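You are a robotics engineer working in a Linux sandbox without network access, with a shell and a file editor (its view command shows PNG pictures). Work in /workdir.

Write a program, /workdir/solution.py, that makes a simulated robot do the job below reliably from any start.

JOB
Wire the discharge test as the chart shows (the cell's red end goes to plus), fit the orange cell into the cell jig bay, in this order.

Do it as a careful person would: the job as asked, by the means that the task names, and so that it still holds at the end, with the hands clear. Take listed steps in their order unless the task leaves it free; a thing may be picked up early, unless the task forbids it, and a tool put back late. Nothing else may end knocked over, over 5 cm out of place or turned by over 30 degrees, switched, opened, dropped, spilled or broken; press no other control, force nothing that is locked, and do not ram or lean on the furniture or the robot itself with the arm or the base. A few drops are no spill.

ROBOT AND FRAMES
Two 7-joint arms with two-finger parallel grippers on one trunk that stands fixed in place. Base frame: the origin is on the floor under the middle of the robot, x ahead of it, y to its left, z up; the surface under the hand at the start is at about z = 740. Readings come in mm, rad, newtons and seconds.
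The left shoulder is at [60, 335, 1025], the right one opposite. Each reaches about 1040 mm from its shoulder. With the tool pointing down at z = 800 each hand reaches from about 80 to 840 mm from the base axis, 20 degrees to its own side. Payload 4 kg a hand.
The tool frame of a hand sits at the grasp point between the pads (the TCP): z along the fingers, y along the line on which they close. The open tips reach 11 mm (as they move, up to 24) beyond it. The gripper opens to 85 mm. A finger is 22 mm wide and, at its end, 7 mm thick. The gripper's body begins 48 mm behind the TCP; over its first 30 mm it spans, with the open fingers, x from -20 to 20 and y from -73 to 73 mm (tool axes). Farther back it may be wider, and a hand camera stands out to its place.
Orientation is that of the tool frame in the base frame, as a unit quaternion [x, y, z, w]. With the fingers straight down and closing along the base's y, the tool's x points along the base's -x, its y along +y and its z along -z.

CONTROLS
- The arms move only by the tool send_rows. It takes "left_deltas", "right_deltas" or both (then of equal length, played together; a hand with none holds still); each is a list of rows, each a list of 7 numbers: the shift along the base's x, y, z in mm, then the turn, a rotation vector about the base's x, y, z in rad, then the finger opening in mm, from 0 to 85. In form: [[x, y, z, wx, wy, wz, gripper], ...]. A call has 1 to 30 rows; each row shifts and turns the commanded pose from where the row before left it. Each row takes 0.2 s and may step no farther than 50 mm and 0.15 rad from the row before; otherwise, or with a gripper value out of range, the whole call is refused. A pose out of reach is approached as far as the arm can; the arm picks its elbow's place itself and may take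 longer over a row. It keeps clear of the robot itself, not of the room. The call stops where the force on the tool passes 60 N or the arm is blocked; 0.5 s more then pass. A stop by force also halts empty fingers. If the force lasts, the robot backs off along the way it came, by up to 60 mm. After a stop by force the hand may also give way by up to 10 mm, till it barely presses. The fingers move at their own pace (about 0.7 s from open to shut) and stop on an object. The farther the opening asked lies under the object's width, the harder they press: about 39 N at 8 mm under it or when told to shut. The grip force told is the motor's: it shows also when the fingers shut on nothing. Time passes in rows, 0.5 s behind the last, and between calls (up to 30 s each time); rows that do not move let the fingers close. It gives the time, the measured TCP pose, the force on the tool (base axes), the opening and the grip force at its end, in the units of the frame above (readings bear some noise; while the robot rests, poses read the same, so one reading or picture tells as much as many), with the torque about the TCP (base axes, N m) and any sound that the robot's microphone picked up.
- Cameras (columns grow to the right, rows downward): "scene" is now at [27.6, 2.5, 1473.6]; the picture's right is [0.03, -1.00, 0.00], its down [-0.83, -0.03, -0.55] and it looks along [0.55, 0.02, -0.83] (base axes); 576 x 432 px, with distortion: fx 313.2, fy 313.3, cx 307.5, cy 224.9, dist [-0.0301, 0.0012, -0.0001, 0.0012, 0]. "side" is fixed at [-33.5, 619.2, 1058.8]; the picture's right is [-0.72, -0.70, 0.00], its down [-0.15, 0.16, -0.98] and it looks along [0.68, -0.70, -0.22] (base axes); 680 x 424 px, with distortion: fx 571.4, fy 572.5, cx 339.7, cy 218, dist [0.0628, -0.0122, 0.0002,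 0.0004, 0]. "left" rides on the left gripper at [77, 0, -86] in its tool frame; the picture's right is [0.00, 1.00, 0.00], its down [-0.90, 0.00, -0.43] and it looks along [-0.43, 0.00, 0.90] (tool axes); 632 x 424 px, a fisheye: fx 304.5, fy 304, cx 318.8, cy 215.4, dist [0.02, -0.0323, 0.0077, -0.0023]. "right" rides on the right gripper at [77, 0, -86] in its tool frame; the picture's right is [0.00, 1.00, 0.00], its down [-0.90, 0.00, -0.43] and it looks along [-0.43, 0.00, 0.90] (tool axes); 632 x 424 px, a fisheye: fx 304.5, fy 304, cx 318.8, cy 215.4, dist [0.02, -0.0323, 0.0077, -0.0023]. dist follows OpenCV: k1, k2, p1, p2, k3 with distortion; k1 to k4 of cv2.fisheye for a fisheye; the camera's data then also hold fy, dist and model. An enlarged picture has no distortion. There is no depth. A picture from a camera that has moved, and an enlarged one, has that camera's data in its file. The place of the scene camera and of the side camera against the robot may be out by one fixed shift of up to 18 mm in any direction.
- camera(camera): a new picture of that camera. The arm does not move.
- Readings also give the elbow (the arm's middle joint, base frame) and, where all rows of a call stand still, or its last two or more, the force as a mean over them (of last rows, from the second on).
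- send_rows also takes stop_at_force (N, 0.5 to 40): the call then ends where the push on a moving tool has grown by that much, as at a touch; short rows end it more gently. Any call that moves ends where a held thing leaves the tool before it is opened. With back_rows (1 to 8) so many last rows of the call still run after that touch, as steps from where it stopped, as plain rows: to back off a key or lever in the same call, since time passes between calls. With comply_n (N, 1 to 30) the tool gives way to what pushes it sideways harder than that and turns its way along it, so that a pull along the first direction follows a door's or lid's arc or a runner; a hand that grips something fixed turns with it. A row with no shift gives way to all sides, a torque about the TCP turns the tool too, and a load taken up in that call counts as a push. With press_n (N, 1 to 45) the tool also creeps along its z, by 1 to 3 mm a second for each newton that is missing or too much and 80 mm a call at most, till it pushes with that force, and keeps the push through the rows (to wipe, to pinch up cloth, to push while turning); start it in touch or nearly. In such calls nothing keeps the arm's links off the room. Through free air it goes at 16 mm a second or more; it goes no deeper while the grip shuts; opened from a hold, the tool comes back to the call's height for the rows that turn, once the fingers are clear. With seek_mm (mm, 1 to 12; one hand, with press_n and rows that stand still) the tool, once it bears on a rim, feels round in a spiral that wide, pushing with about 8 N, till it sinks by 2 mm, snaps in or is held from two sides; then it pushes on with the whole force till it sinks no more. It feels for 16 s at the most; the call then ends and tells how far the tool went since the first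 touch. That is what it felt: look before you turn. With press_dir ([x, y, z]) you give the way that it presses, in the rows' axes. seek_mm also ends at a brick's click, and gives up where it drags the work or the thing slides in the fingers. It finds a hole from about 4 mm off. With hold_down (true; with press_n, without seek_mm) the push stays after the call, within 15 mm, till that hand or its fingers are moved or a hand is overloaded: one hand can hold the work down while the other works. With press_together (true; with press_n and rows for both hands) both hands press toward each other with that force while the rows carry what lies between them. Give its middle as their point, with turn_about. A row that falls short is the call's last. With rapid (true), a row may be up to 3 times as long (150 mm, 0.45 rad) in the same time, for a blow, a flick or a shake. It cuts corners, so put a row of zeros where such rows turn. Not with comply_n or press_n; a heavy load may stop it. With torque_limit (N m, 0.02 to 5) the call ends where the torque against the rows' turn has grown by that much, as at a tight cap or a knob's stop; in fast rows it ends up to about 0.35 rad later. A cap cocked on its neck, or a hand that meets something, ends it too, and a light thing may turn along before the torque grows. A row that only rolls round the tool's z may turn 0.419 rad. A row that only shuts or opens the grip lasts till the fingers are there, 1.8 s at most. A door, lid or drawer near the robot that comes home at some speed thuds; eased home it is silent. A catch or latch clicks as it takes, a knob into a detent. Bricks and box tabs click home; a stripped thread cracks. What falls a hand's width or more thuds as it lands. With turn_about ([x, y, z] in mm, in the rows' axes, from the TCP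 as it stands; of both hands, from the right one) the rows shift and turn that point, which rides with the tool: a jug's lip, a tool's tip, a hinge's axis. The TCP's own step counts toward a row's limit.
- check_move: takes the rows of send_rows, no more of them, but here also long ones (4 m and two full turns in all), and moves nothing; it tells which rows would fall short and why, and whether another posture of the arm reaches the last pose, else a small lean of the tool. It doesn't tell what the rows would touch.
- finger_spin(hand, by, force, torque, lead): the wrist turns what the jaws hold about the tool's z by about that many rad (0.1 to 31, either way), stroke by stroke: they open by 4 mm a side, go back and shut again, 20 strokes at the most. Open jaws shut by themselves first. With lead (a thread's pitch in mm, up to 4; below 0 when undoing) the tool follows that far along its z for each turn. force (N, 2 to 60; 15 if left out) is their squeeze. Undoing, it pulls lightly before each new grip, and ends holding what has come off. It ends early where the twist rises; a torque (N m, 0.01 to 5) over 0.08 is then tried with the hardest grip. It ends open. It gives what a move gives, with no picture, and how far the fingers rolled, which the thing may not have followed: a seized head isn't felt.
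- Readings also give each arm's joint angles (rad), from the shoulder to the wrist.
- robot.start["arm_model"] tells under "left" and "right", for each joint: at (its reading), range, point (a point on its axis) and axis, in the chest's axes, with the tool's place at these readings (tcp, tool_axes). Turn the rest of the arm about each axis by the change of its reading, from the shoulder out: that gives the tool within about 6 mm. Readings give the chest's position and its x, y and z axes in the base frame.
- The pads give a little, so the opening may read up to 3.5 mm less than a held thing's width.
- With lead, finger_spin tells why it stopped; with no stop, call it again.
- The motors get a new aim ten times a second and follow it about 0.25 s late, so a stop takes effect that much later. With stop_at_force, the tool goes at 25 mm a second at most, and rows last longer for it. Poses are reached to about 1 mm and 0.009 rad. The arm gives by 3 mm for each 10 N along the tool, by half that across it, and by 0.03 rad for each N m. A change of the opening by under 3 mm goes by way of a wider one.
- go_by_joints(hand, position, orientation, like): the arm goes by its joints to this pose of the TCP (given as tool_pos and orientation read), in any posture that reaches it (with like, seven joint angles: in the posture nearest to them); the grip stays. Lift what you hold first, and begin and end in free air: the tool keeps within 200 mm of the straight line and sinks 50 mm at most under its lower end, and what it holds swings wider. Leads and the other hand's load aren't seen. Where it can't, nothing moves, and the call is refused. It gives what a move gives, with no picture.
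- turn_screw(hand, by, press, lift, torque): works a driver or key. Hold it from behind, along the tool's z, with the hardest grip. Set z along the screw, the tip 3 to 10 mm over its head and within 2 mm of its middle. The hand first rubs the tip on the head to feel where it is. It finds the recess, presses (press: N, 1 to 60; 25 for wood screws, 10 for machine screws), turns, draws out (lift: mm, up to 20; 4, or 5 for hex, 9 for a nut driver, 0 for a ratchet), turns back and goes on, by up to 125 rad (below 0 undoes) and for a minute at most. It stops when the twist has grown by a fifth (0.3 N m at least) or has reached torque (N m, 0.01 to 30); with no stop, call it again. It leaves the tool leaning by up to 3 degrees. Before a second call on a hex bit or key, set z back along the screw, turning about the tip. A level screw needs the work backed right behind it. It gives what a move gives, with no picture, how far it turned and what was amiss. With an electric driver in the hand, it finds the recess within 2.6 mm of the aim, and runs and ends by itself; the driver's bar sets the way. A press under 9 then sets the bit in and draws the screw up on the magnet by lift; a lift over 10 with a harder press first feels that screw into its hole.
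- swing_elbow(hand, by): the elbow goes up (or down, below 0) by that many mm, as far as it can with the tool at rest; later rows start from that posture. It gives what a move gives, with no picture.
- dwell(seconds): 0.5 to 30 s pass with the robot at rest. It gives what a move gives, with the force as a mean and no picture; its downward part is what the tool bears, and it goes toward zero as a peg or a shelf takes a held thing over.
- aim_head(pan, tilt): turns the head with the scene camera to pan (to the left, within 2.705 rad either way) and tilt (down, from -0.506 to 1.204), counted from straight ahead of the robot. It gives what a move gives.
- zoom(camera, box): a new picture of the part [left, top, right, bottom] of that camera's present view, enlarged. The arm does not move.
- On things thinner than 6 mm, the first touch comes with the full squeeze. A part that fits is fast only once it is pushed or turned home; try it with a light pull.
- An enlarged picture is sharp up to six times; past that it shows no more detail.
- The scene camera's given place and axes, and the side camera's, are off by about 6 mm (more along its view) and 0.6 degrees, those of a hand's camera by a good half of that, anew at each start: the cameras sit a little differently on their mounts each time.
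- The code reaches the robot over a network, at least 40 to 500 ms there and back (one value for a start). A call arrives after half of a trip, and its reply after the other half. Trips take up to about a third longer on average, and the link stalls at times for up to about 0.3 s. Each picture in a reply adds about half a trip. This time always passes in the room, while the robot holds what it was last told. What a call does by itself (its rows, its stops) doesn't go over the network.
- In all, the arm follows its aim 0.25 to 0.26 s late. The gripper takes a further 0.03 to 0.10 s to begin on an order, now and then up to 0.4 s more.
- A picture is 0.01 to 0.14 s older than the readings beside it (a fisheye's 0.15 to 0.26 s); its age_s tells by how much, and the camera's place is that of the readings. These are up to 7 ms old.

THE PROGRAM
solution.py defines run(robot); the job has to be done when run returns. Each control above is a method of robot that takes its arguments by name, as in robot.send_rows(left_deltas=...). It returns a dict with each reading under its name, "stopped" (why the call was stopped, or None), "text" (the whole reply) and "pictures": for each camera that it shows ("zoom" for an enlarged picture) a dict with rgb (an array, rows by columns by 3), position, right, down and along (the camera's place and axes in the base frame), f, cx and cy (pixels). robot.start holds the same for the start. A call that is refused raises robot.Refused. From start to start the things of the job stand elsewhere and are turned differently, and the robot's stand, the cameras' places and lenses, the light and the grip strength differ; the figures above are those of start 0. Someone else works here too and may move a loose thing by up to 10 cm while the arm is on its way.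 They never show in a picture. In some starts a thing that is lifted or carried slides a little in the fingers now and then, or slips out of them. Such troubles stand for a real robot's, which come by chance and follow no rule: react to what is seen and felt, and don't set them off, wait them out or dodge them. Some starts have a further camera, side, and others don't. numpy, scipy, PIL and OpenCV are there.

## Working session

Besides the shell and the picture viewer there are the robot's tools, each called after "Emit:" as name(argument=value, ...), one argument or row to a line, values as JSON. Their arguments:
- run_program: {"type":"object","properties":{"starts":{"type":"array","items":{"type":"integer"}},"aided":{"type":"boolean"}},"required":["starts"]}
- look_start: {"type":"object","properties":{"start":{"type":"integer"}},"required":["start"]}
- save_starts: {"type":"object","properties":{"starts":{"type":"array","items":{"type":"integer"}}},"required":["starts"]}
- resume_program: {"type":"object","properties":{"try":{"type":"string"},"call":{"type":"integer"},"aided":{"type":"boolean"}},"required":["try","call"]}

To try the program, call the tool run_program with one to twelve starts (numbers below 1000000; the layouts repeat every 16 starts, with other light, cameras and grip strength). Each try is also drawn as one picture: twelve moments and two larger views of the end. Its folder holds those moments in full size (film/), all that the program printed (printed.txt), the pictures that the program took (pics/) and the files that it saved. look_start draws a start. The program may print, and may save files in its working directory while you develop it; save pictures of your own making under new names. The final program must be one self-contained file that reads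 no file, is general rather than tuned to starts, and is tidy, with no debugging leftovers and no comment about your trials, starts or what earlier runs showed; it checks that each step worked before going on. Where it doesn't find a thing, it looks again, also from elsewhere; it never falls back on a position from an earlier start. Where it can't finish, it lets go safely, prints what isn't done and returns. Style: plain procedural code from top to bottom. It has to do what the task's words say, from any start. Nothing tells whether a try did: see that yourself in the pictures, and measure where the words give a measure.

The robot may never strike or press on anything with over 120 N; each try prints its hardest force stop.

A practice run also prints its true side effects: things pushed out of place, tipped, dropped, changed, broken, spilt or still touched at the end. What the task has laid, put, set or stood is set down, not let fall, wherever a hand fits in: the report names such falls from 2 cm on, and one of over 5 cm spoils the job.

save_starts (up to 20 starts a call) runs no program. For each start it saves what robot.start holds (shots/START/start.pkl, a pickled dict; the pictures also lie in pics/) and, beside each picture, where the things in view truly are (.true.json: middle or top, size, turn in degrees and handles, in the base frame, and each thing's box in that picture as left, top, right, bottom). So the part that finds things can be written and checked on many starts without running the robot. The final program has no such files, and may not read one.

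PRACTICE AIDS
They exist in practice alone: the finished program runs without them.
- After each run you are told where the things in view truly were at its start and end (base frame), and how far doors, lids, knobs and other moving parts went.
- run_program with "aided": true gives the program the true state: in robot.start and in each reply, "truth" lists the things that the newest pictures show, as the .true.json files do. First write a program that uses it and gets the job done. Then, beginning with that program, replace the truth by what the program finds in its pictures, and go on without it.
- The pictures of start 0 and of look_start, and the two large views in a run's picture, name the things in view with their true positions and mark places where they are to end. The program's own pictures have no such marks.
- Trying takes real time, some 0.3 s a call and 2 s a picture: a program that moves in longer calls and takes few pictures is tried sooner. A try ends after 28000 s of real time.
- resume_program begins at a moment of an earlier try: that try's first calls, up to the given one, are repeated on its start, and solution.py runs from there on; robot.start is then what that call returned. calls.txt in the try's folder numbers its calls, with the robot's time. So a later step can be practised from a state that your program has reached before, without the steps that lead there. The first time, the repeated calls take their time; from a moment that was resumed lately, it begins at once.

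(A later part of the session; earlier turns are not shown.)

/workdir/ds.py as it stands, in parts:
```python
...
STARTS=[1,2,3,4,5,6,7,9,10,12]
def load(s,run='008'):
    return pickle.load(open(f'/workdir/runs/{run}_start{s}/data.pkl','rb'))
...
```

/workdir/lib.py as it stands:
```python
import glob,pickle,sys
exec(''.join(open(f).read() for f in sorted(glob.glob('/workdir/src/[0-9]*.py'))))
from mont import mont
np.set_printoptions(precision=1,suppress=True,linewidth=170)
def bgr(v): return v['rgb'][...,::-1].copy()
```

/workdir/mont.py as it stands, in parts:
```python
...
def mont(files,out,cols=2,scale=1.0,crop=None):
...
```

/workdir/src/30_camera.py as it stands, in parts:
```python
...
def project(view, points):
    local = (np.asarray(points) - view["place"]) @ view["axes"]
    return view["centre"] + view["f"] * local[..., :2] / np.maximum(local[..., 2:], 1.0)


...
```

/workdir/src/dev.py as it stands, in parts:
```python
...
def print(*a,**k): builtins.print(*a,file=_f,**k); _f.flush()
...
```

```bash
cd /workdir; cat src/50_leads.py src/dev.py mk.sh
```

```text
# ---------------------------------------------------------------- seeing the leads

def disc(size):
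    return cv2.getStructuringElement(cv2.MORPH_ELLIPSE, (int(size) | 1,) * 2)


def morph(mask, operation, size):
    return cv2.morphologyEx(mask.astype(np.uint8), operation, disc(size)) > 0


def signed_distance(mask):
    """Each pixel's distance from the mask's edge, above 0 inside."""
    inside, outside = (cv2.distanceTransform(m.astype(np.uint8), cv2.DIST_L2, 5) for m in (mask, ~mask))
    return np.where(mask, inside - 0.5, 0.5 - outside)


def pixel_grid(view):
    rows, columns = view["rgb"].shape[:2]
    return np.stack(np.meshgrid(np.arange(columns), np.arange(rows)), -1)


def tones(view, reference):
    """How much warmer, greener and lighter than the reference colour each pixel is."""
    smooth = cv2.GaussianBlur(view["rgb"].astype(np.float32), (0, 0), 0.7)
    red, green, blue = np.log((smooth + 1) / (reference + 1)).transpose(2, 0, 1)
    return red - blue, green - (red + blue) / 2, green


def colour_masks(warm, green, light, millimetre):
    grey = (warm > 0.22) & (warm < 0.7) & (np.abs(green + 0.03) < 0.12)
    bright = morph(grey & (light > 0.3), cv2.MORPH_OPEN, max(2.2 * millimetre, 3))
    white = grey & (light > -0.4) & morph(bright, cv2.MORPH_DILATE, 4 * millimetre)
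    return {"green": (green > 0.27) & (green > 0.6 * warm),
            "yellow": (warm > 0.8) & (green > 0.08) & (green < 0.6 * warm),
            "red": (warm > 0.7) & (green < -0.3),
            "black": grey & (light < -0.45),
            "white": white,
            "metal": grey & (light >= -0.45) & ~white}


def seated_pose(socket):
    return np.r_[socket_place(socket) - PLUG_HALF[0] * AHEAD, 0.0, 0.0, 0.0]


def label(view, wired=()):
    """Add to a view of the bench where it shows each colour, and where it cannot tell."""
    pixels = pixel_grid(view)
    x, y, _ = at_height(view, pixels, 0.0).transpose(2, 0, 1)
    in_tool = rays(view, pixels) @ view["axes"] @ CAMERA_AXES.T
    open_bench = (x < -1.5) & (-in_tool[..., 0] < 0.64 * in_tool[..., 2])
    millimetre = view["f"] / view["place"][2]
    middle = open_bench & (x > -220) & (np.abs(y + 30) < 300)
    warm, green, light = tones(view, np.median(view["rgb"][middle], 0))
    bare = (np.abs(warm) < 0.16) & (np.abs(green) < 0.1) & (light > -0.6) & open_bench
    spread = morph(bare, cv2.MORPH_OPEN, 7 * millimetre).astype(np.float32)
    around = [cv2.blur(image, (int(50 * millimetre),) * 2) for image in (spread * light, spread)]
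    light = light - around[0] / (around[1] + 0.02)
    seen = np.zeros(bare.shape, np.uint8)
    cv2.fillConvexPoly(seen, cv2.convexHull(cv2.findNonZero(spread)), 1)
    for socket in wired:
        corners = project(view, plug_points(seated_pose(socket), CORNERS * (PLUG_HALF + 1)))
        cv2.fillConvexPoly(seen, cv2.convexHull(corners.astype(np.int32)), 0)
    seen = (seen > 0) & open_bench
    masks = {c: morph(m & seen, cv2.MORPH_OPEN, 3)
             for c, m in colour_masks(warm, green, light, millimetre).items()}
    anything = morph(sum(masks.values()) > 0, cv2.MORPH_CLOSE, 5)
    view["depths"], view["hidden"] = {}, {}
    for colour, mask in masks.items():
        mask = mask | (morph(mask, cv2.MORPH_CLOSE, 7 * millimetre) & anything)
        view["depths"][colour] = signed_distance(mask)
        view["hidden"][colour] = (~seen | (anything & ~mask)).astype(np.float32)
    return view


def inside(view, colour, points):
    """How deep (mm) the points' rays pass through this colour, and whether the view can tell."""
    pixels = project(view, points)
    scale = ((points - view["place"]) @ view["axes"][:, 2]) / view["f"]
    return (sample(view["depths"][colour], pixels) * scale,
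            sample(view["hidden"][colour], pixels, outside=1.0) < 0.5)


def lead_points(views, colour):
    """Balls (x, y, z, radius) along the middle of all that has this colour, by parallax."""
    levels = np.arange(2.0, 110.0, 1.5)
    balls = []
    for view in views:
        depths = view["depths"][colour]
        ridge = (depths >= cv2.dilate(depths, disc(3)) - 0.2) & (depths > 1.4)
        pixels = np.argwhere(ridge)[:, ::-1]
        pixels = pixels[np.unique(pixels // 2, axis=0, return_index=True)[1]]
        points = np.stack([at_height(view, pixels, z) for z in levels], 1)
        radius = inside(view, colour, points)[0]
        cost = 0.004 * levels + 3.0 * (points[..., 0] > 0) + 0.5 * np.maximum(radius - levels - 1, 0)
        witnesses = np.zeros(cost.shape)
        for other in views:
            if other is not view:
                depth, told = inside(other, colour, points)
                cost += np.where(told, np.clip(radius - depth, 0, 4), 1.3)
                witnesses += told & (depth > 0.4 * radius)
                cost += 3.0 * (told & (depth < -0.7))
        cost[witnesses == 0] = 9.0
        row = np.arange(len(pixels))
        best = cost.argmin(1)
        balls.append(np.c_[points[row, best], radius[row, best]][cost[row, best] < 3.0])
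    balls = np.concatenate(balls)
    company = spatial.cKDTree(balls[:, :3]).query_ball_point(balls[:, :3], 4.0, return_length=True)
    return balls[company >= 4]


def plug_axes(pose):
    """A plug's pose is the middle of its body, its heading, its nose's rise and its roll."""
    return Rotation.from_euler("ZYX", pose[3:6] * [1, -1, 1], degrees=True).as_matrix()


def plug_points(pose, local):
    return pose[:3] + np.asarray(local, float) @ plug_axes(pose).T


def along_plug(pose, distances):
    return pose[:3] + np.multiply.outer(distances, plug_axes(pose)[:, 0])


def outline(view, pose, corners):
    """Points of the plug's own frame along the outline that these corners have in the view."""
    ring = corners[spatial.ConvexHull(project(view, plug_points(pose, corners))).vertices]
    marks = np.array([a + share * (b - a) for a, b in zip(ring, np.roll(ring, 1, 0))
                      for share in np.linspace(0.15, 0.85, 6 if a[0] != b[0] else 3)])
    return marks[(marks[:, 0] > -14) | (np.abs(marks[:, 1:]).min(1) > 3.5)]


def plug_marks(view, colour, pose):
    """Points to test in a view: round the top face, round the whole body, beside sleeve and pin."""
    corners = CORNERS * (PLUG_HALF - 0.4)
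    top = corners[np.argsort(plug_points(pose, corners)[:, 2])[4:]]
    marks = []
    for ring in (outline(view, pose, top), outline(view, pose, corners)):
        clear = [inside(view, colour, plug_points(pose, ring * grown))[1]
                 for grown in ([0.9, 0.75, 1.0], [1.1, 1.3, 1.0])]
        marks.append(ring[clear[0] & clear[1]])
    across = np.cross(AHEAD, (pose[:3] - view["place"]) @ plug_axes(pose))
    across /= np.linalg.norm(across)
    for shade, places, radius in [(colour, [-22, -24, -26, -28], 2.2), ("metal", [22, 24, 26, 28], 1.7)]:
        pairs = np.outer(places, AHEAD) + np.multiply.outer([-radius, radius], across)[:, None]
        depth, told = inside(view, shade, plug_points(pose, pairs))
        marks.append(pairs[:, told.all(0) & (np.abs(depth.mean(0)) < 1.4)])
    return marks


def plug_misses(view, colour, pose, marks):
    """The top face must show the colour and nothing beyond the body may; its sides can do either."""
    axes = plug_axes(pose)
    top, body, sleeve, pin = (inside(view, shade, pose[:3] + m @ axes.T)[0]
                              for shade, m in zip([colour] * 3 + ["metal"], marks))
    swell = MASK_SWELL[colour]
    return np.concatenate([np.minimum(top - swell, 0), np.maximum(body - swell, 0),
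                           sleeve[0] - sleeve[1], pin[0] - pin[1]])


def settle(misses, guess, nudges, softness):
    """A few short, robust Gauss-Newton steps on misses that are read from pictures."""
    for _ in range(3):
        miss = misses(guess)
        slopes = np.array([misses(guess + n) - misses(guess - n) for n in np.diag(nudges)]).T / 2
        weighted = slopes.T / (1 + (miss / softness) ** 2)
        step = np.linalg.solve(weighted @ slopes + 0.01 * np.eye(len(nudges)), -weighted @ miss)
        guess = guess + nudges * step / max(1.0, np.abs(step).max() / 6)
    return guess


def fit_plug(views, colour, pose):
    """Fit a plug to the colour's outlines: its pose and the share of test points that agree."""
    def misses(guess):
        return np.concatenate([plug_misses(v, colour, guess, m) for v, m in zip(views, marks)]
                              + [[(guess[2] - PLUG_HALF[2]) / 6, guess[4] / 14, guess[5] / 8]])

    for softness in (1.5, 0.8, 0.5):
        marks = [plug_marks(view, colour, pose) for view in views]
        if sum(len(m[0]) for m in marks) < 7 * len(views):
            return pose, 0.0
        pose = settle(misses, pose, np.array([0.3, 0.3, 0.3, 1.0, 1.5, 2.0]), softness)
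    return pose, np.mean(np.abs(misses(pose)[:-3]) < 0.9)


def plug_pattern(yaw):
    """Weights on a 1 mm grid: above 0 where a plug shows its colour from above, below 0 around."""
    x, y = np.mgrid[-34:35, -34:35]
    along, across = (np.stack([x, y, 0 * x], -1) @ turn("z", yaw))[..., :2].transpose(2, 0, 1)
    across = np.abs(across)
    parts = [(0.42, -14, 14, 0, 5), (0.13, -31, -16, 0, 1.6), (-0.17, -14, 14, 8.5, 11.5),
             (-0.13, -29, -21, 5, 8), (-0.15, 18, 27, 0, 6)]
    pattern = np.zeros(x.shape, np.float32)
    for weight, rear, front, near, far in parts:
        part = (along >= rear) & (along <= front) & (across >= near) & (across <= far)
        pattern += weight * part / part.sum()
    return pattern


def plug_seeds(views, colour):
    """Rough poses, with their scores, at which the views together show a plug's pattern."""
    grid = np.stack(np.meshgrid(np.arange(-280.0, 30), np.arange(-420.0, 380), [8.0], indexing="ij"), -1)[:, :, 0]
    votes, voters = np.zeros((2, *grid.shape[:2]), np.float32)
    for view in views:
        depth, told = inside(view, colour, grid)
        votes += np.clip(depth + 0.5, -1, 1) * told
        voters += told
    shown = (votes / np.maximum(voters, 1.2)).astype(np.float32)
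    yaws = np.arange(-180.0, 180.0, 12.0)
    scores = np.array([cv2.filter2D(shown, -1, plug_pattern(yaw), borderType=cv2.BORDER_CONSTANT)
                       for yaw in yaws])
    best = scores.max(0)
    peaks = np.argwhere((best == ndimage.maximum_filter(best, 15)) & (best > 0.6))
    seeds = [(best[i, j], np.r_[grid[i, j, :2], PLUG_HALF[2], yaws[scores[:, i, j].argmax()], 0.0, 0.0])
             for i, j in peaks]
    return sorted(seeds, key=lambda seed: -seed[0])[:5]


def find_plugs(views, colour):
    """The poses of the loose plugs of this colour, the plainest first."""
    plugs = []
    for score, seed in plug_seeds(views, colour):
        pose, share = fit_plug(views, colour, seed)
        DBG.append((score, share, pose))
        if (share > 0.7 and score + share > 1.4 and np.abs(pose[4:]).max() < 50 and 2 < pose[2] < 26
                and all(np.linalg.norm(other[:3] - pose[:3]) > 11 for other in plugs)):
            plugs.append(pose)
    return plugs

import pickle, builtins, time
np.set_printoptions(precision=1,suppress=True,linewidth=170)
_f=open('out.txt','w')
def print(*a,**k): builtins.print(*a,file=_f,**k); _f.flush()
def truth(job,hand,name,r=None):
    r=r or job['robot'].camera(camera='scene')
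    o,A=job['bench'][hand]; by=np.degrees(np.arctan2(A[1,0],A[0,0]))
    return [(A.T@(np.array(t['centre'])-o),(t['yaw']+90-by+180)%360-180,t['tilt']) for t in r['truth'] if t['name']==name]
_fb=fit_bench
def fit_bench(s,b):
    r=_fb(s,b); print('bench',np.round(r[0][0],2).tolist(),round(np.degrees(np.arctan2(r[0][1][1,0],r[0][1][0,0])),2),'mount',r[1][:3],np.degrees(r[1][3:]),'miss %.2f'%r[2],[len(x[1]) for x in s]); return r

_send=send
def send(job,hand,steps,**o):
    r=_send(job,hand,steps,**o); t=job['reading']['text']
    ex=[l[:110] for l in t.split('\n') if l.startswith('heard') or 'out of reach' in l or (l.startswith('stopped') and 'as was asked' not in l)]
    if ex: print('      *',job['reading']['clock'],hand,tool_frame(job,hand)[0],ex)
    return r
_mp=mend_posture
def mend_posture(job,h):
    a=job['reading'][h+'_joint angles']; t=job['reading']['clock']; _mp(job,h)
    if job['reading']['clock']>t: print('posture',h,np.array(a),np.array(job['reading'][h+'_joint angles']),t,job['reading']['clock'],job['reading']['stopped'])
#!/bin/bash
cat src/[0-9]*.py src/dev.py $@ > solution.py
python3 -m py_compile solution.py
```

```bash
cd /workdir; cat e5.py; cat ds.py; cat c2.py; cat c4.py
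```

```text
def run(robot):
    job=new_job(robot); data=[]
    try: go(job,data)
    finally: pickle.dump((job['bench'],data),open('data.pkl','wb'))
def go(job,data):
    robot=job['robot']
    find_instruments(job)
    for h in('right','left'): calibrate(job,h)
    T=lambda h,r:{c:truth(job,h,c+' plug',r) for c in CHART}
    for col in CHART:
      h='left' if col in('green','yellow') else 'right'
      take_over(job,h)
      for k in ((0,1) if col in('green','black') else (1,0)):
        sock=CHART[col][k]
        job['opening'][h]=85
        y0=90 if h=='left' else -170
        v=look_from(job,h,np.array([-110,y0,310.]),0,0,[-125,y0,0],200)
        r=robot.camera(camera='scene')
        data.append(('over',h,v,T(h,r)))
        P=sorted([t for t in truth(job,h,col+' plug',r) if not(t[0][2]>30 and t[0][0]>-12)],key=lambda t:-t[0][1])
        if not P: continue
        c,yaw,tilt=P[0] if k==0 else P[-1]
        print(col,sock,c,round(yaw),tilt)
        vs=[look_from(job,h,np.array([min(c[0]+dx,-50),c[1]+dy,235.]),0,0,c,85) for dx,dy in((-75,0),(10,60),(10,-60))]
        data.append(('local',h,vs,T(h,r),col,c))
        if abs(yaw)>65 or c[0]-12*np.cos(np.radians(yaw))+63*abs(np.sin(np.radians(yaw)))+15*np.cos(np.radians(yaw))>0: print('skip');continue
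        a=heading(yaw); lean=8; R=tool_axes(yaw,lean)
        tcp=c-a*12+UP*(-0.5)-R[:,2]*TIP_REACH
        job['opening'][h]=19
        move(job,h,tcp+UP*60,yaw,lean)
        move(job,h,tcp+UP*12,yaw,lean,within=.8)
        if not move(job,h,tcp,yaw,lean,within=.7,stop_at_force=6,step=4): print('stopped',job['reading']['stopped'][:60])
        set_grip(job,h,0)
        rest(job,h,1)
        p,A=tool_frame(job,h); tip=A.T@(c+a*23-p)
        w=grip_width(job,h)
        v1=look(job,h,p+A@[-5,0,20],28)
        if not 10.5<w<12.8:
            print('   bad width',w); data.append(('badgrip',h,v1)); set_grip(job,h,20); rise(job,h,100); continue
        rise(job,h,90,step=15)
        goal=socket_place(sock)-tool_axes(0,lean)@tip
        move(job,h,[goal[0]-10,goal[1],90],0,lean,step=20)
        move(job,h,goal-AHEAD*5,0,lean,within=.8,step=15,still=1)
        p,A=tool_frame(job,h)
        v2=look(job,h,p+A@[-5,0,20],28)
        data.append(('hand',h,(v1,v2),tip,col,(p,A),truth(job,h,col+' plug')))
        if grip_width(job,h)<10:
            print('   lost',grip_width(job,h)); set_grip(job,h,20); rise(job,h,100); continue
        move(job,h,goal+AHEAD*20,0,lean,step=2,stop_at_force=6)
        d1=(tool_frame(job,h)[0]-goal)
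        if d1[0]>4: send(job,h,[[1.5,0,0,0,0,0]]*16,stop_at_force=15)
        else: press(job,h,AHEAD,18,rows=3,seek_mm=6)
        d2=(tool_frame(job,h)[0]-goal); snd='snap' in job['reading']['text']
        print('   w',w,grip_width(job,h),d1,d2,snd,job['reading'][h+'_ft_force'])
        set_grip(job,h,21)
        shift(job,h,[-8,0,70],step=20)
    h='left';take_over(job,h)
    job['opening'][h]=85
    c,yaw,_=truth(job,h,'orange cell')[0]
    vs=[look_from(job,h,np.array([min(c[0]+dx,-50),c[1]+dy,235.]),0,0,c,85) for dx,dy in((-75,0),(10,60),(10,-60))]
    data.append(('cell',h,vs,(c,yaw)))
    vs=[look_from(job,h,np.array([-20,dy,270.]),0,0,[40,0,75],85) for dy in(50,-50)]
    data.append(('bay',h,vs))
    h='right';take_over(job,h)
    v=look_from(job,h,np.array([-190,-45,210.]),0,15,[-15,-45,36],230)
    data.append(('final',h,v,T(h,robot.camera(camera='scene'))))
    park(job,h)
from lib import *
STARTS=[1,2,3,4,5,6,7,9,10,12]
def load(s,run='008'):
    return pickle.load(open(f'/workdir/runs/{run}_start{s}/data.pkl','rb'))
COL={'green':(0,200,0),'yellow':(0,220,220),'black':(0,0,0),'red':(0,0,255),'white':(255,255,255),'metal':(128,128,128)}
def show_labels(v):
    im=np.zeros_like(v['rgb'])+np.uint8([160,120,90])
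    im[np.all([h>0 for h in v['hidden'].values()],0)]=(110,80,110)
    for c,d in v['depths'].items(): im[d>0]=COL[c]
    return im
def local(s,i):
    b,d=load(s); return [x for x in d if x[0]=='local'][i]
import lib
DBG=lib.DBG=[]
def wired_of(T): return [n for n in SOCKETS for P in T.values() for c,_,_ in P if np.linalg.norm(c-socket_place(n)+AHEAD*7)<9]
def plan_picture(cloud,centre,half=90,k=3.3):
    n=int(2*half*k); im=np.zeros((n+int(70*k),n,3),np.uint8)+np.uint8([160,120,90])
    P=lambda p:(int((p[1]-centre[1]+half)*k),int((p[0]-centre[0]+half)*k))
    cv2.line(im,P((0,-999)),P((0,999)),(50,50,50),1); cv2.line(im,(0,n),(n,n),(0,0,0),2)
    allb=[(b,c) for c,B in cloud.items() for b in B]
    for b,c in sorted(allb,key=lambda t:t[0][2]):
        if P(b)[1]<n: cv2.circle(im,P(b),max(1,int(b[3]*k*.35)),COL[c],-1)
        cv2.circle(im,(P(b)[1],int(n+68*k-b[2]*k)),1,COL[c],-1)
    return im,P
def tri(vs,px):
    A=np.zeros((3,3));b=np.zeros(3)
    for v,p in zip(vs,px):
        r=rays(v,p); r/=np.linalg.norm(r); M=np.eye(3)-np.outer(r,r); A+=M; b+=M@v['place']
    return np.linalg.solve(A,b)
from ds import *
import time
E=[];t0=time.time();n=0;G=[];B=[]
for s in [int(a) for a in sys.argv[1:]]:
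    b,d=load(s)
    for i,x in enumerate([x for x in d if x[0]=='local']):
        vs=[label(v,wired_of(x[3])) for v in x[2]]; col=x[4]; n+=1; DBG.clear()
        P=find_plugs(vs,col)
        T=[(c-heading(y)*8,y,t) for c,y,t in x[3][col] if c[2]<25]
        tg=x[5]
        msg=[]
        for sc,sh,p in DBG:
            c,y,t=min(T,key=lambda t:np.linalg.norm(t[0]-p[:3]))
            e=np.r_[(p[:3]-c)@turn('z',y),(p[3]-y+180)%360-180,p[4]-(t-90),p[5]]
            bad=np.abs(e[:3]).max()>2.5 or abs(e[3])>3 or abs(e[4])>4 or abs(e[5])>8
            if not bad: E.append(np.r_[e,list(CHART).index(col),sc*10,sh*10])
            if bad or sc+sh<1.55: msg.append(('ERR' if bad else 'low',any(p is q for q in P),'%.2f %.2f'%(sc,sh),p,e))
        if not any(np.linalg.norm(p[:3]-tg)<15 for p in P): msg.append(('MISSED',tg))
        for m in msg: print(s,i,col,*m)
E=np.array(E)
for k,c in enumerate(CHART): print(c,np.median(E[E[:,6]==k],0),np.std(E[E[:,6]==k],0))
print(len(E),np.median(E,0),np.percentile(np.abs(E),90,axis=0),(time.time()-t0)/n)
from ds import *
np.set_printoptions(precision=2)
ims=[]
for s in STARTS:
    b,d=load(s)
    for h in HANDS:
        H=[x for x in d if x[0]=='hand' and x[1]==h]
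        R=[]
        for x in H:
            v=x[2][1]; p,A=x[5]
            # rectify onto the plane of the fingers' rear faces (tool x=+11)
            Y,Z=np.meshgrid(np.arange(-24,24.01,.1),np.arange(32,-12,-.1))
            pts=p+np.stack([np.full_like(Y,11),Y,Z],-1)@A.T
            q=project(v,pts).astype(np.float32)
            im=cv2.remap(v['rgb'],q[...,0],q[...,1],cv2.INTER_LINEAR)
            g=im.astype(float).mean(2)[120:300].mean(0); e=np.abs(np.gradient(ndimage.gaussian_filter1d(g,2)))
            sc=[np.sum(e[240+k+np.arange(70,170)]*e[240+k-np.arange(70,170)]) for k in range(-40,41)]
            t=min(x[6],key=lambda t:np.linalg.norm(t[0]-p))
            R.append(((np.argmax(sc)-40)*.1, (A.T@(t[0]-p))[1]))
        cv2.line(im,(240,0),(240,440),(255,0,255),1); cv2.line(im,(0,75),(480,75),(255,0,255),1)
        ims.append(im[...,::-1])
        R=np.array(R); print(s,h,'finger midline',R[:,0],'true plug y in tool',R[:,1], 'origin',b[h][0])
mont(ims,'v/a.png',5,.75)
```

```bash
cd /workdir; cat lib.py mont.py; ls runs; ls runs/008_start1; ls shots | head -30; cat c5.py; cat runs/008_start1/out.txt | head -60
```

```text
import glob,pickle,sys
exec(''.join(open(f).read() for f in sorted(glob.glob('/workdir/src/[0-9]*.py'))))
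from mont import mont
np.set_printoptions(precision=1,suppress=True,linewidth=170)
def bgr(v): return v['rgb'][...,::-1].copy()
import sys,cv2,numpy as np
def mont(files,out,cols=2,scale=1.0,crop=None):
    ims=[]
    for f in files:
        im=cv2.imread(f) if isinstance(f,str) else f
        if crop: im=im[crop[1]:crop[3],crop[0]:crop[2]]
        ims.append(cv2.resize(im,None,fx=scale,fy=scale,interpolation=cv2.INTER_CUBIC if scale>1 else cv2.INTER_AREA))
    h=max(i.shape[0] for i in ims);w=max(i.shape[1] for i in ims)
    rows=(len(ims)+cols-1)//cols
    M=np.zeros((rows*h,cols*w,3),np.uint8)
    for k,i in enumerate(ims):
        M[k//cols*h:k//cols*h+i.shape[0],k%cols*w:k%cols*w+i.shape[1]]=i
    cv2.imwrite(out,M)
if __name__=='__main__':
    mont(sys.argv[4:],sys.argv[1],int(sys.argv[2]),float(sys.argv[3]))
002_start0
003_start0
004_start0
005_start0
006_start1
007_start1
007_start2
007_start8
008_start1
008_start10
008_start12
008_start2
008_start3
008_start4
008_start5
008_start6
008_start7
008_start9
calls.txt
data.pkl
film
film.png
out.txt
pics
printed.txt
solution.py
0
1
10
11
12
13
14
15
2
3
4
5
6
7
8
9
from ds import *
import time
ims=[]
for s,i in ((5,3),(5,8),(10,9),(2,7),(12,7),(7,2)):
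    x=local(s,i); vs=[label(v,wired_of(x[3])) for v in x[2]]
    t=time.time(); cloud={c:lead_points(vs,c) for c in COL}; print(time.time()-t,[len(b) for b in cloud.values()])
    ims.append(plan_picture(cloud,x[5])[0])
mont(ims,'v/a.png',3,1)
posture left [-0.1  0.2 -0.7  1.4  0.1  1.5  2.6] [-0.5  0.7 -1.5  1.6  0.6  1.5  2.1] 0.0 3.2 None
posture right [ 0.1  0.3 -0.5  1.3  0.2  1.5  2.5] [-0.5  0.7 -1.5  1.6  0.6  1.5  2.1] 3.2 6.8 None
      * 19.9 right [ -61.3 -160.7  127.8] ['right hand out of reach, approached as far as the arm can: row 5 (row 5: joint 4 at its end (1 is at the shoul']
bench [501.12, 38.06, 740.24] -0.17 mount [ 1.2  0.6 -6.3] [ 0.2 -0.4  0.6] miss 0.31 [6, 8, 5, 6, 5, 6]
bench [500.31, 38.94, 740.7] -0.08 mount [ 0.9  0.9 -0.4] [ 0.1 -0.1  0. ] miss 0.31 [6, 8, 6, 6, 5, 6]
green V- [-72.6 172.    5.3] -11 90
      * 107.6 left [-22.5 159.2  59. ] ['heard: snap']
   w 12.0 12.0 [ 9.7 -1.1 -0.6] [15.4 -0.7 -0.7] True [-0.5, -2.2, 0.4]
green S- [-33.4  92.    5.3] -17 90
      * 152.1 left [-22.5  59.1  59.1] ['heard: snap']
   w 12.1 12.1 [10.7 -1.2 -0.8] [15.8 -1.1 -0.7] True [-0.9, -0.4, -0.7]
yellow S+ [-97.3  21.9   5.3] 28 90
      * 194.2 left [-22.2  19.   59.2] ['heard: snap']
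   w 11.9 11.9 [10.5 -1.3 -0.6] [15.7 -1.4 -0.4] True [-0.8, -1.9, -0.6]
yellow V+ [-82.5 121.9   5.3] 50 90
      * 239.6 left [-22.4 119.2  60.1] ['heard: snap']
   w 12.0 12.0 [10.4 -0.8 -0.2] [15.9 -0.8 -0.4] True [0.0, -1.9, -1.1]
posture right [-0.9  1.  -1.9  1.6  1.   1.9  2.2] [-0.5  0.7 -1.5  1.6  0.7  1.5  2.1] 246.5 249.6 None
black F- [-78.  -41.3   5.8] 2 90
      * 285.2 right [-23.2 -20.1  59.7] ['heard: snap']
   w 12.0 12.0 [ 9.9 -0.5 -0.3] [15.2 -0.6 -0.1] True [-0.4, -0.4, -0.4]
black IN [ -57.8 -106.2    5.8] -33 90
      * 325.7 right [ -22.3 -114.9   59.7] ['heard: snap']
   w 12.1 12.1 [10.8  0.  -0.2] [16.   0.  -0.1] True [-0.3, -0.1, 0.2]
red L+ [-154.7 -154.5    5.8] -16 90
      * 371.1 right [ -23.1 -209.9   59.8] ['heard: snap']
   w 12.1 12.1 [10.2 -0.6 -0.2] [15.8 -0.3  0.1] True [-1.3, -0.4, -0.2]
red F+ [-115.8  -89.4    5.8] 66 90
skip
white L- [ -78.3 -266.3    5.8] -11 90
      * 426.0 right [ -22.2 -250.4   60. ] ['heard: snap']
   w 12.0 12.0 [10.9 -0.3 -0.3] [15.9 -0.3  0. ] True [-1.4, -0.7, -0.5]
white OUT [ -30.5 -194.2    5.8] 13 90
stopped stopped in row 4 (right hand): the force on the tool changed
      * 453.4 right [ -45.2 -196.2   36.8] ['stopped in row 1 (right hand): the held thing left the tool; the commanded pose is now the measured one']
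   bad width 0.0
```

View /workdir/start0/pics/000_scene.png

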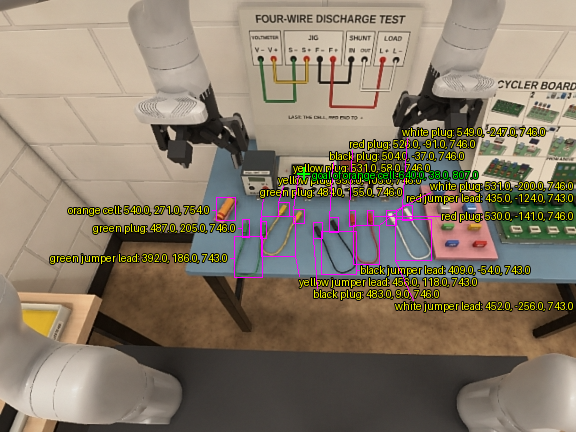

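```bash
cd /workdir; cat > c6.py <<'E'
from ds import *
ims=[]
for s in STARTS:
    b,d=load(s)
    O=[x for x in d if x[0]=='over']
    # first left overview & first right overview, rectified to z=3
    X,Y=np.meshgrid(np.arange(60,-290,-1.),np.arange(330,-380,-1.),indexing='ij')
    P=np.stack([X,Y,0*X+3],-1)
    a=O[0][2]; r=[x for x in O if x[1]=='right'][0][2]
    def rect(v):
        q=project(v,P).astype(np.float32); return cv2.remap(bgr(v),q[...,0],q[...,1],cv2.INTER_LINEAR)
    im=np.where((Y>-60)[...,None],rect(a),rect(r))
    cv2.putText(im,str(s),(5,20),0,.7,(0,0,255),2)
    ims.append(im)
mont(ims,'v/a.png',2,1)
E
python3 c6.py
```

```text
(no output)
```

View /workdir/v/a.png

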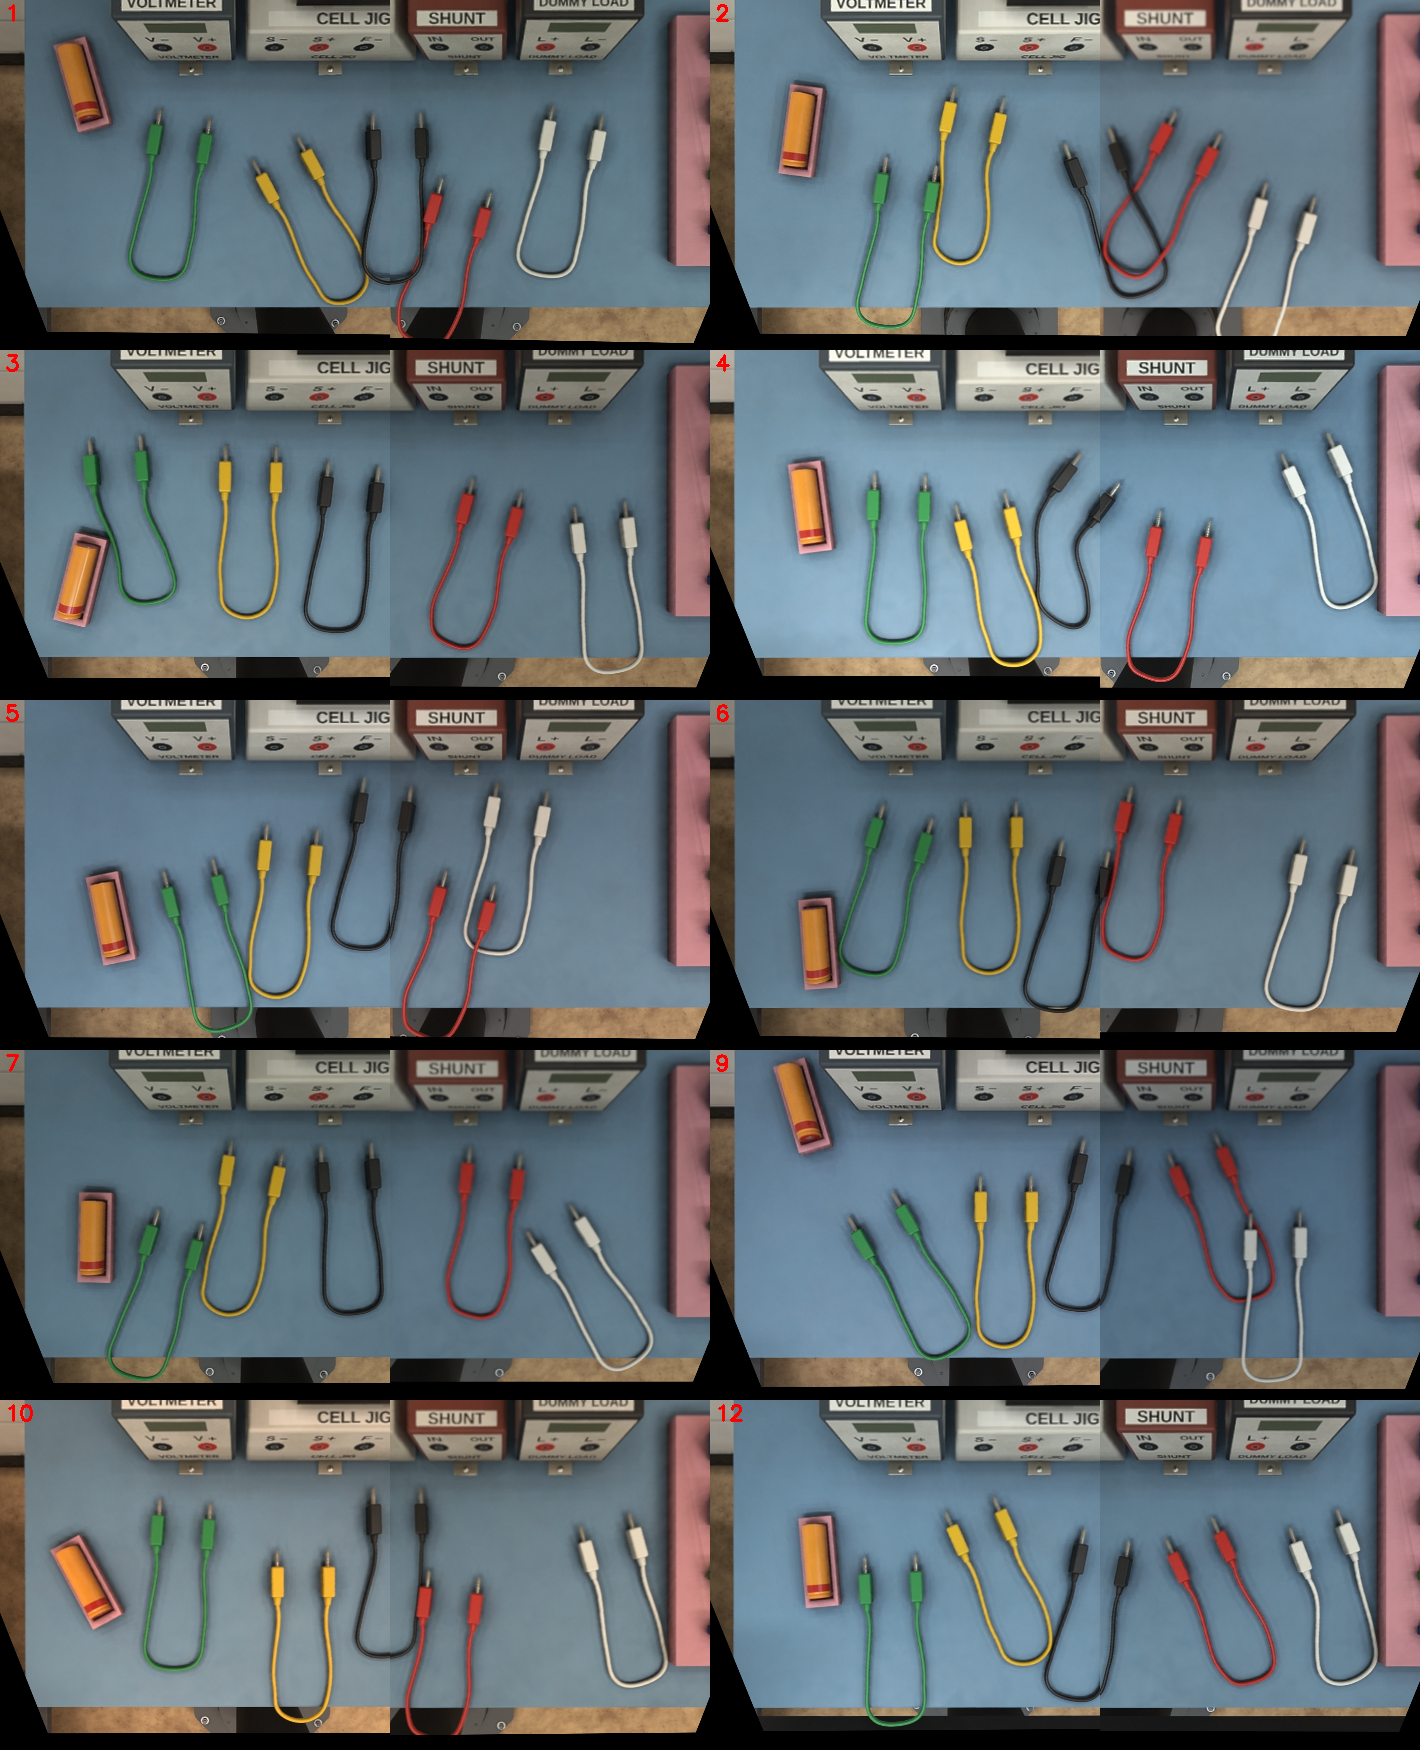

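```bash
cd /workdir; cat > c6.py <<'E'
from ds import *
ims=[]
for s in (3,9):
    b,d=load(s)
    for x in d:
        if x[0]=='bay': ims+= [bgr(v) for v in x[2]]
        if x[0]=='cell': ims+= [bgr(v) for v in x[2][:1]]; print(x[3])
print([i.shape for i in ims])
mont(ims,'v/a.png',3,.8)
E
python3 c6.py
```

```text
(array([-168.2,  246.4,   13. ]), np.float64(-14.108317146255644))
(array([  2.7, 235.9,  13.3]), np.float64(16.7938938451247))
[(632, 632, 3), (632, 632, 3), (632, 632, 3), (632, 632, 3), (632, 632, 3), (632, 632, 3)]
```

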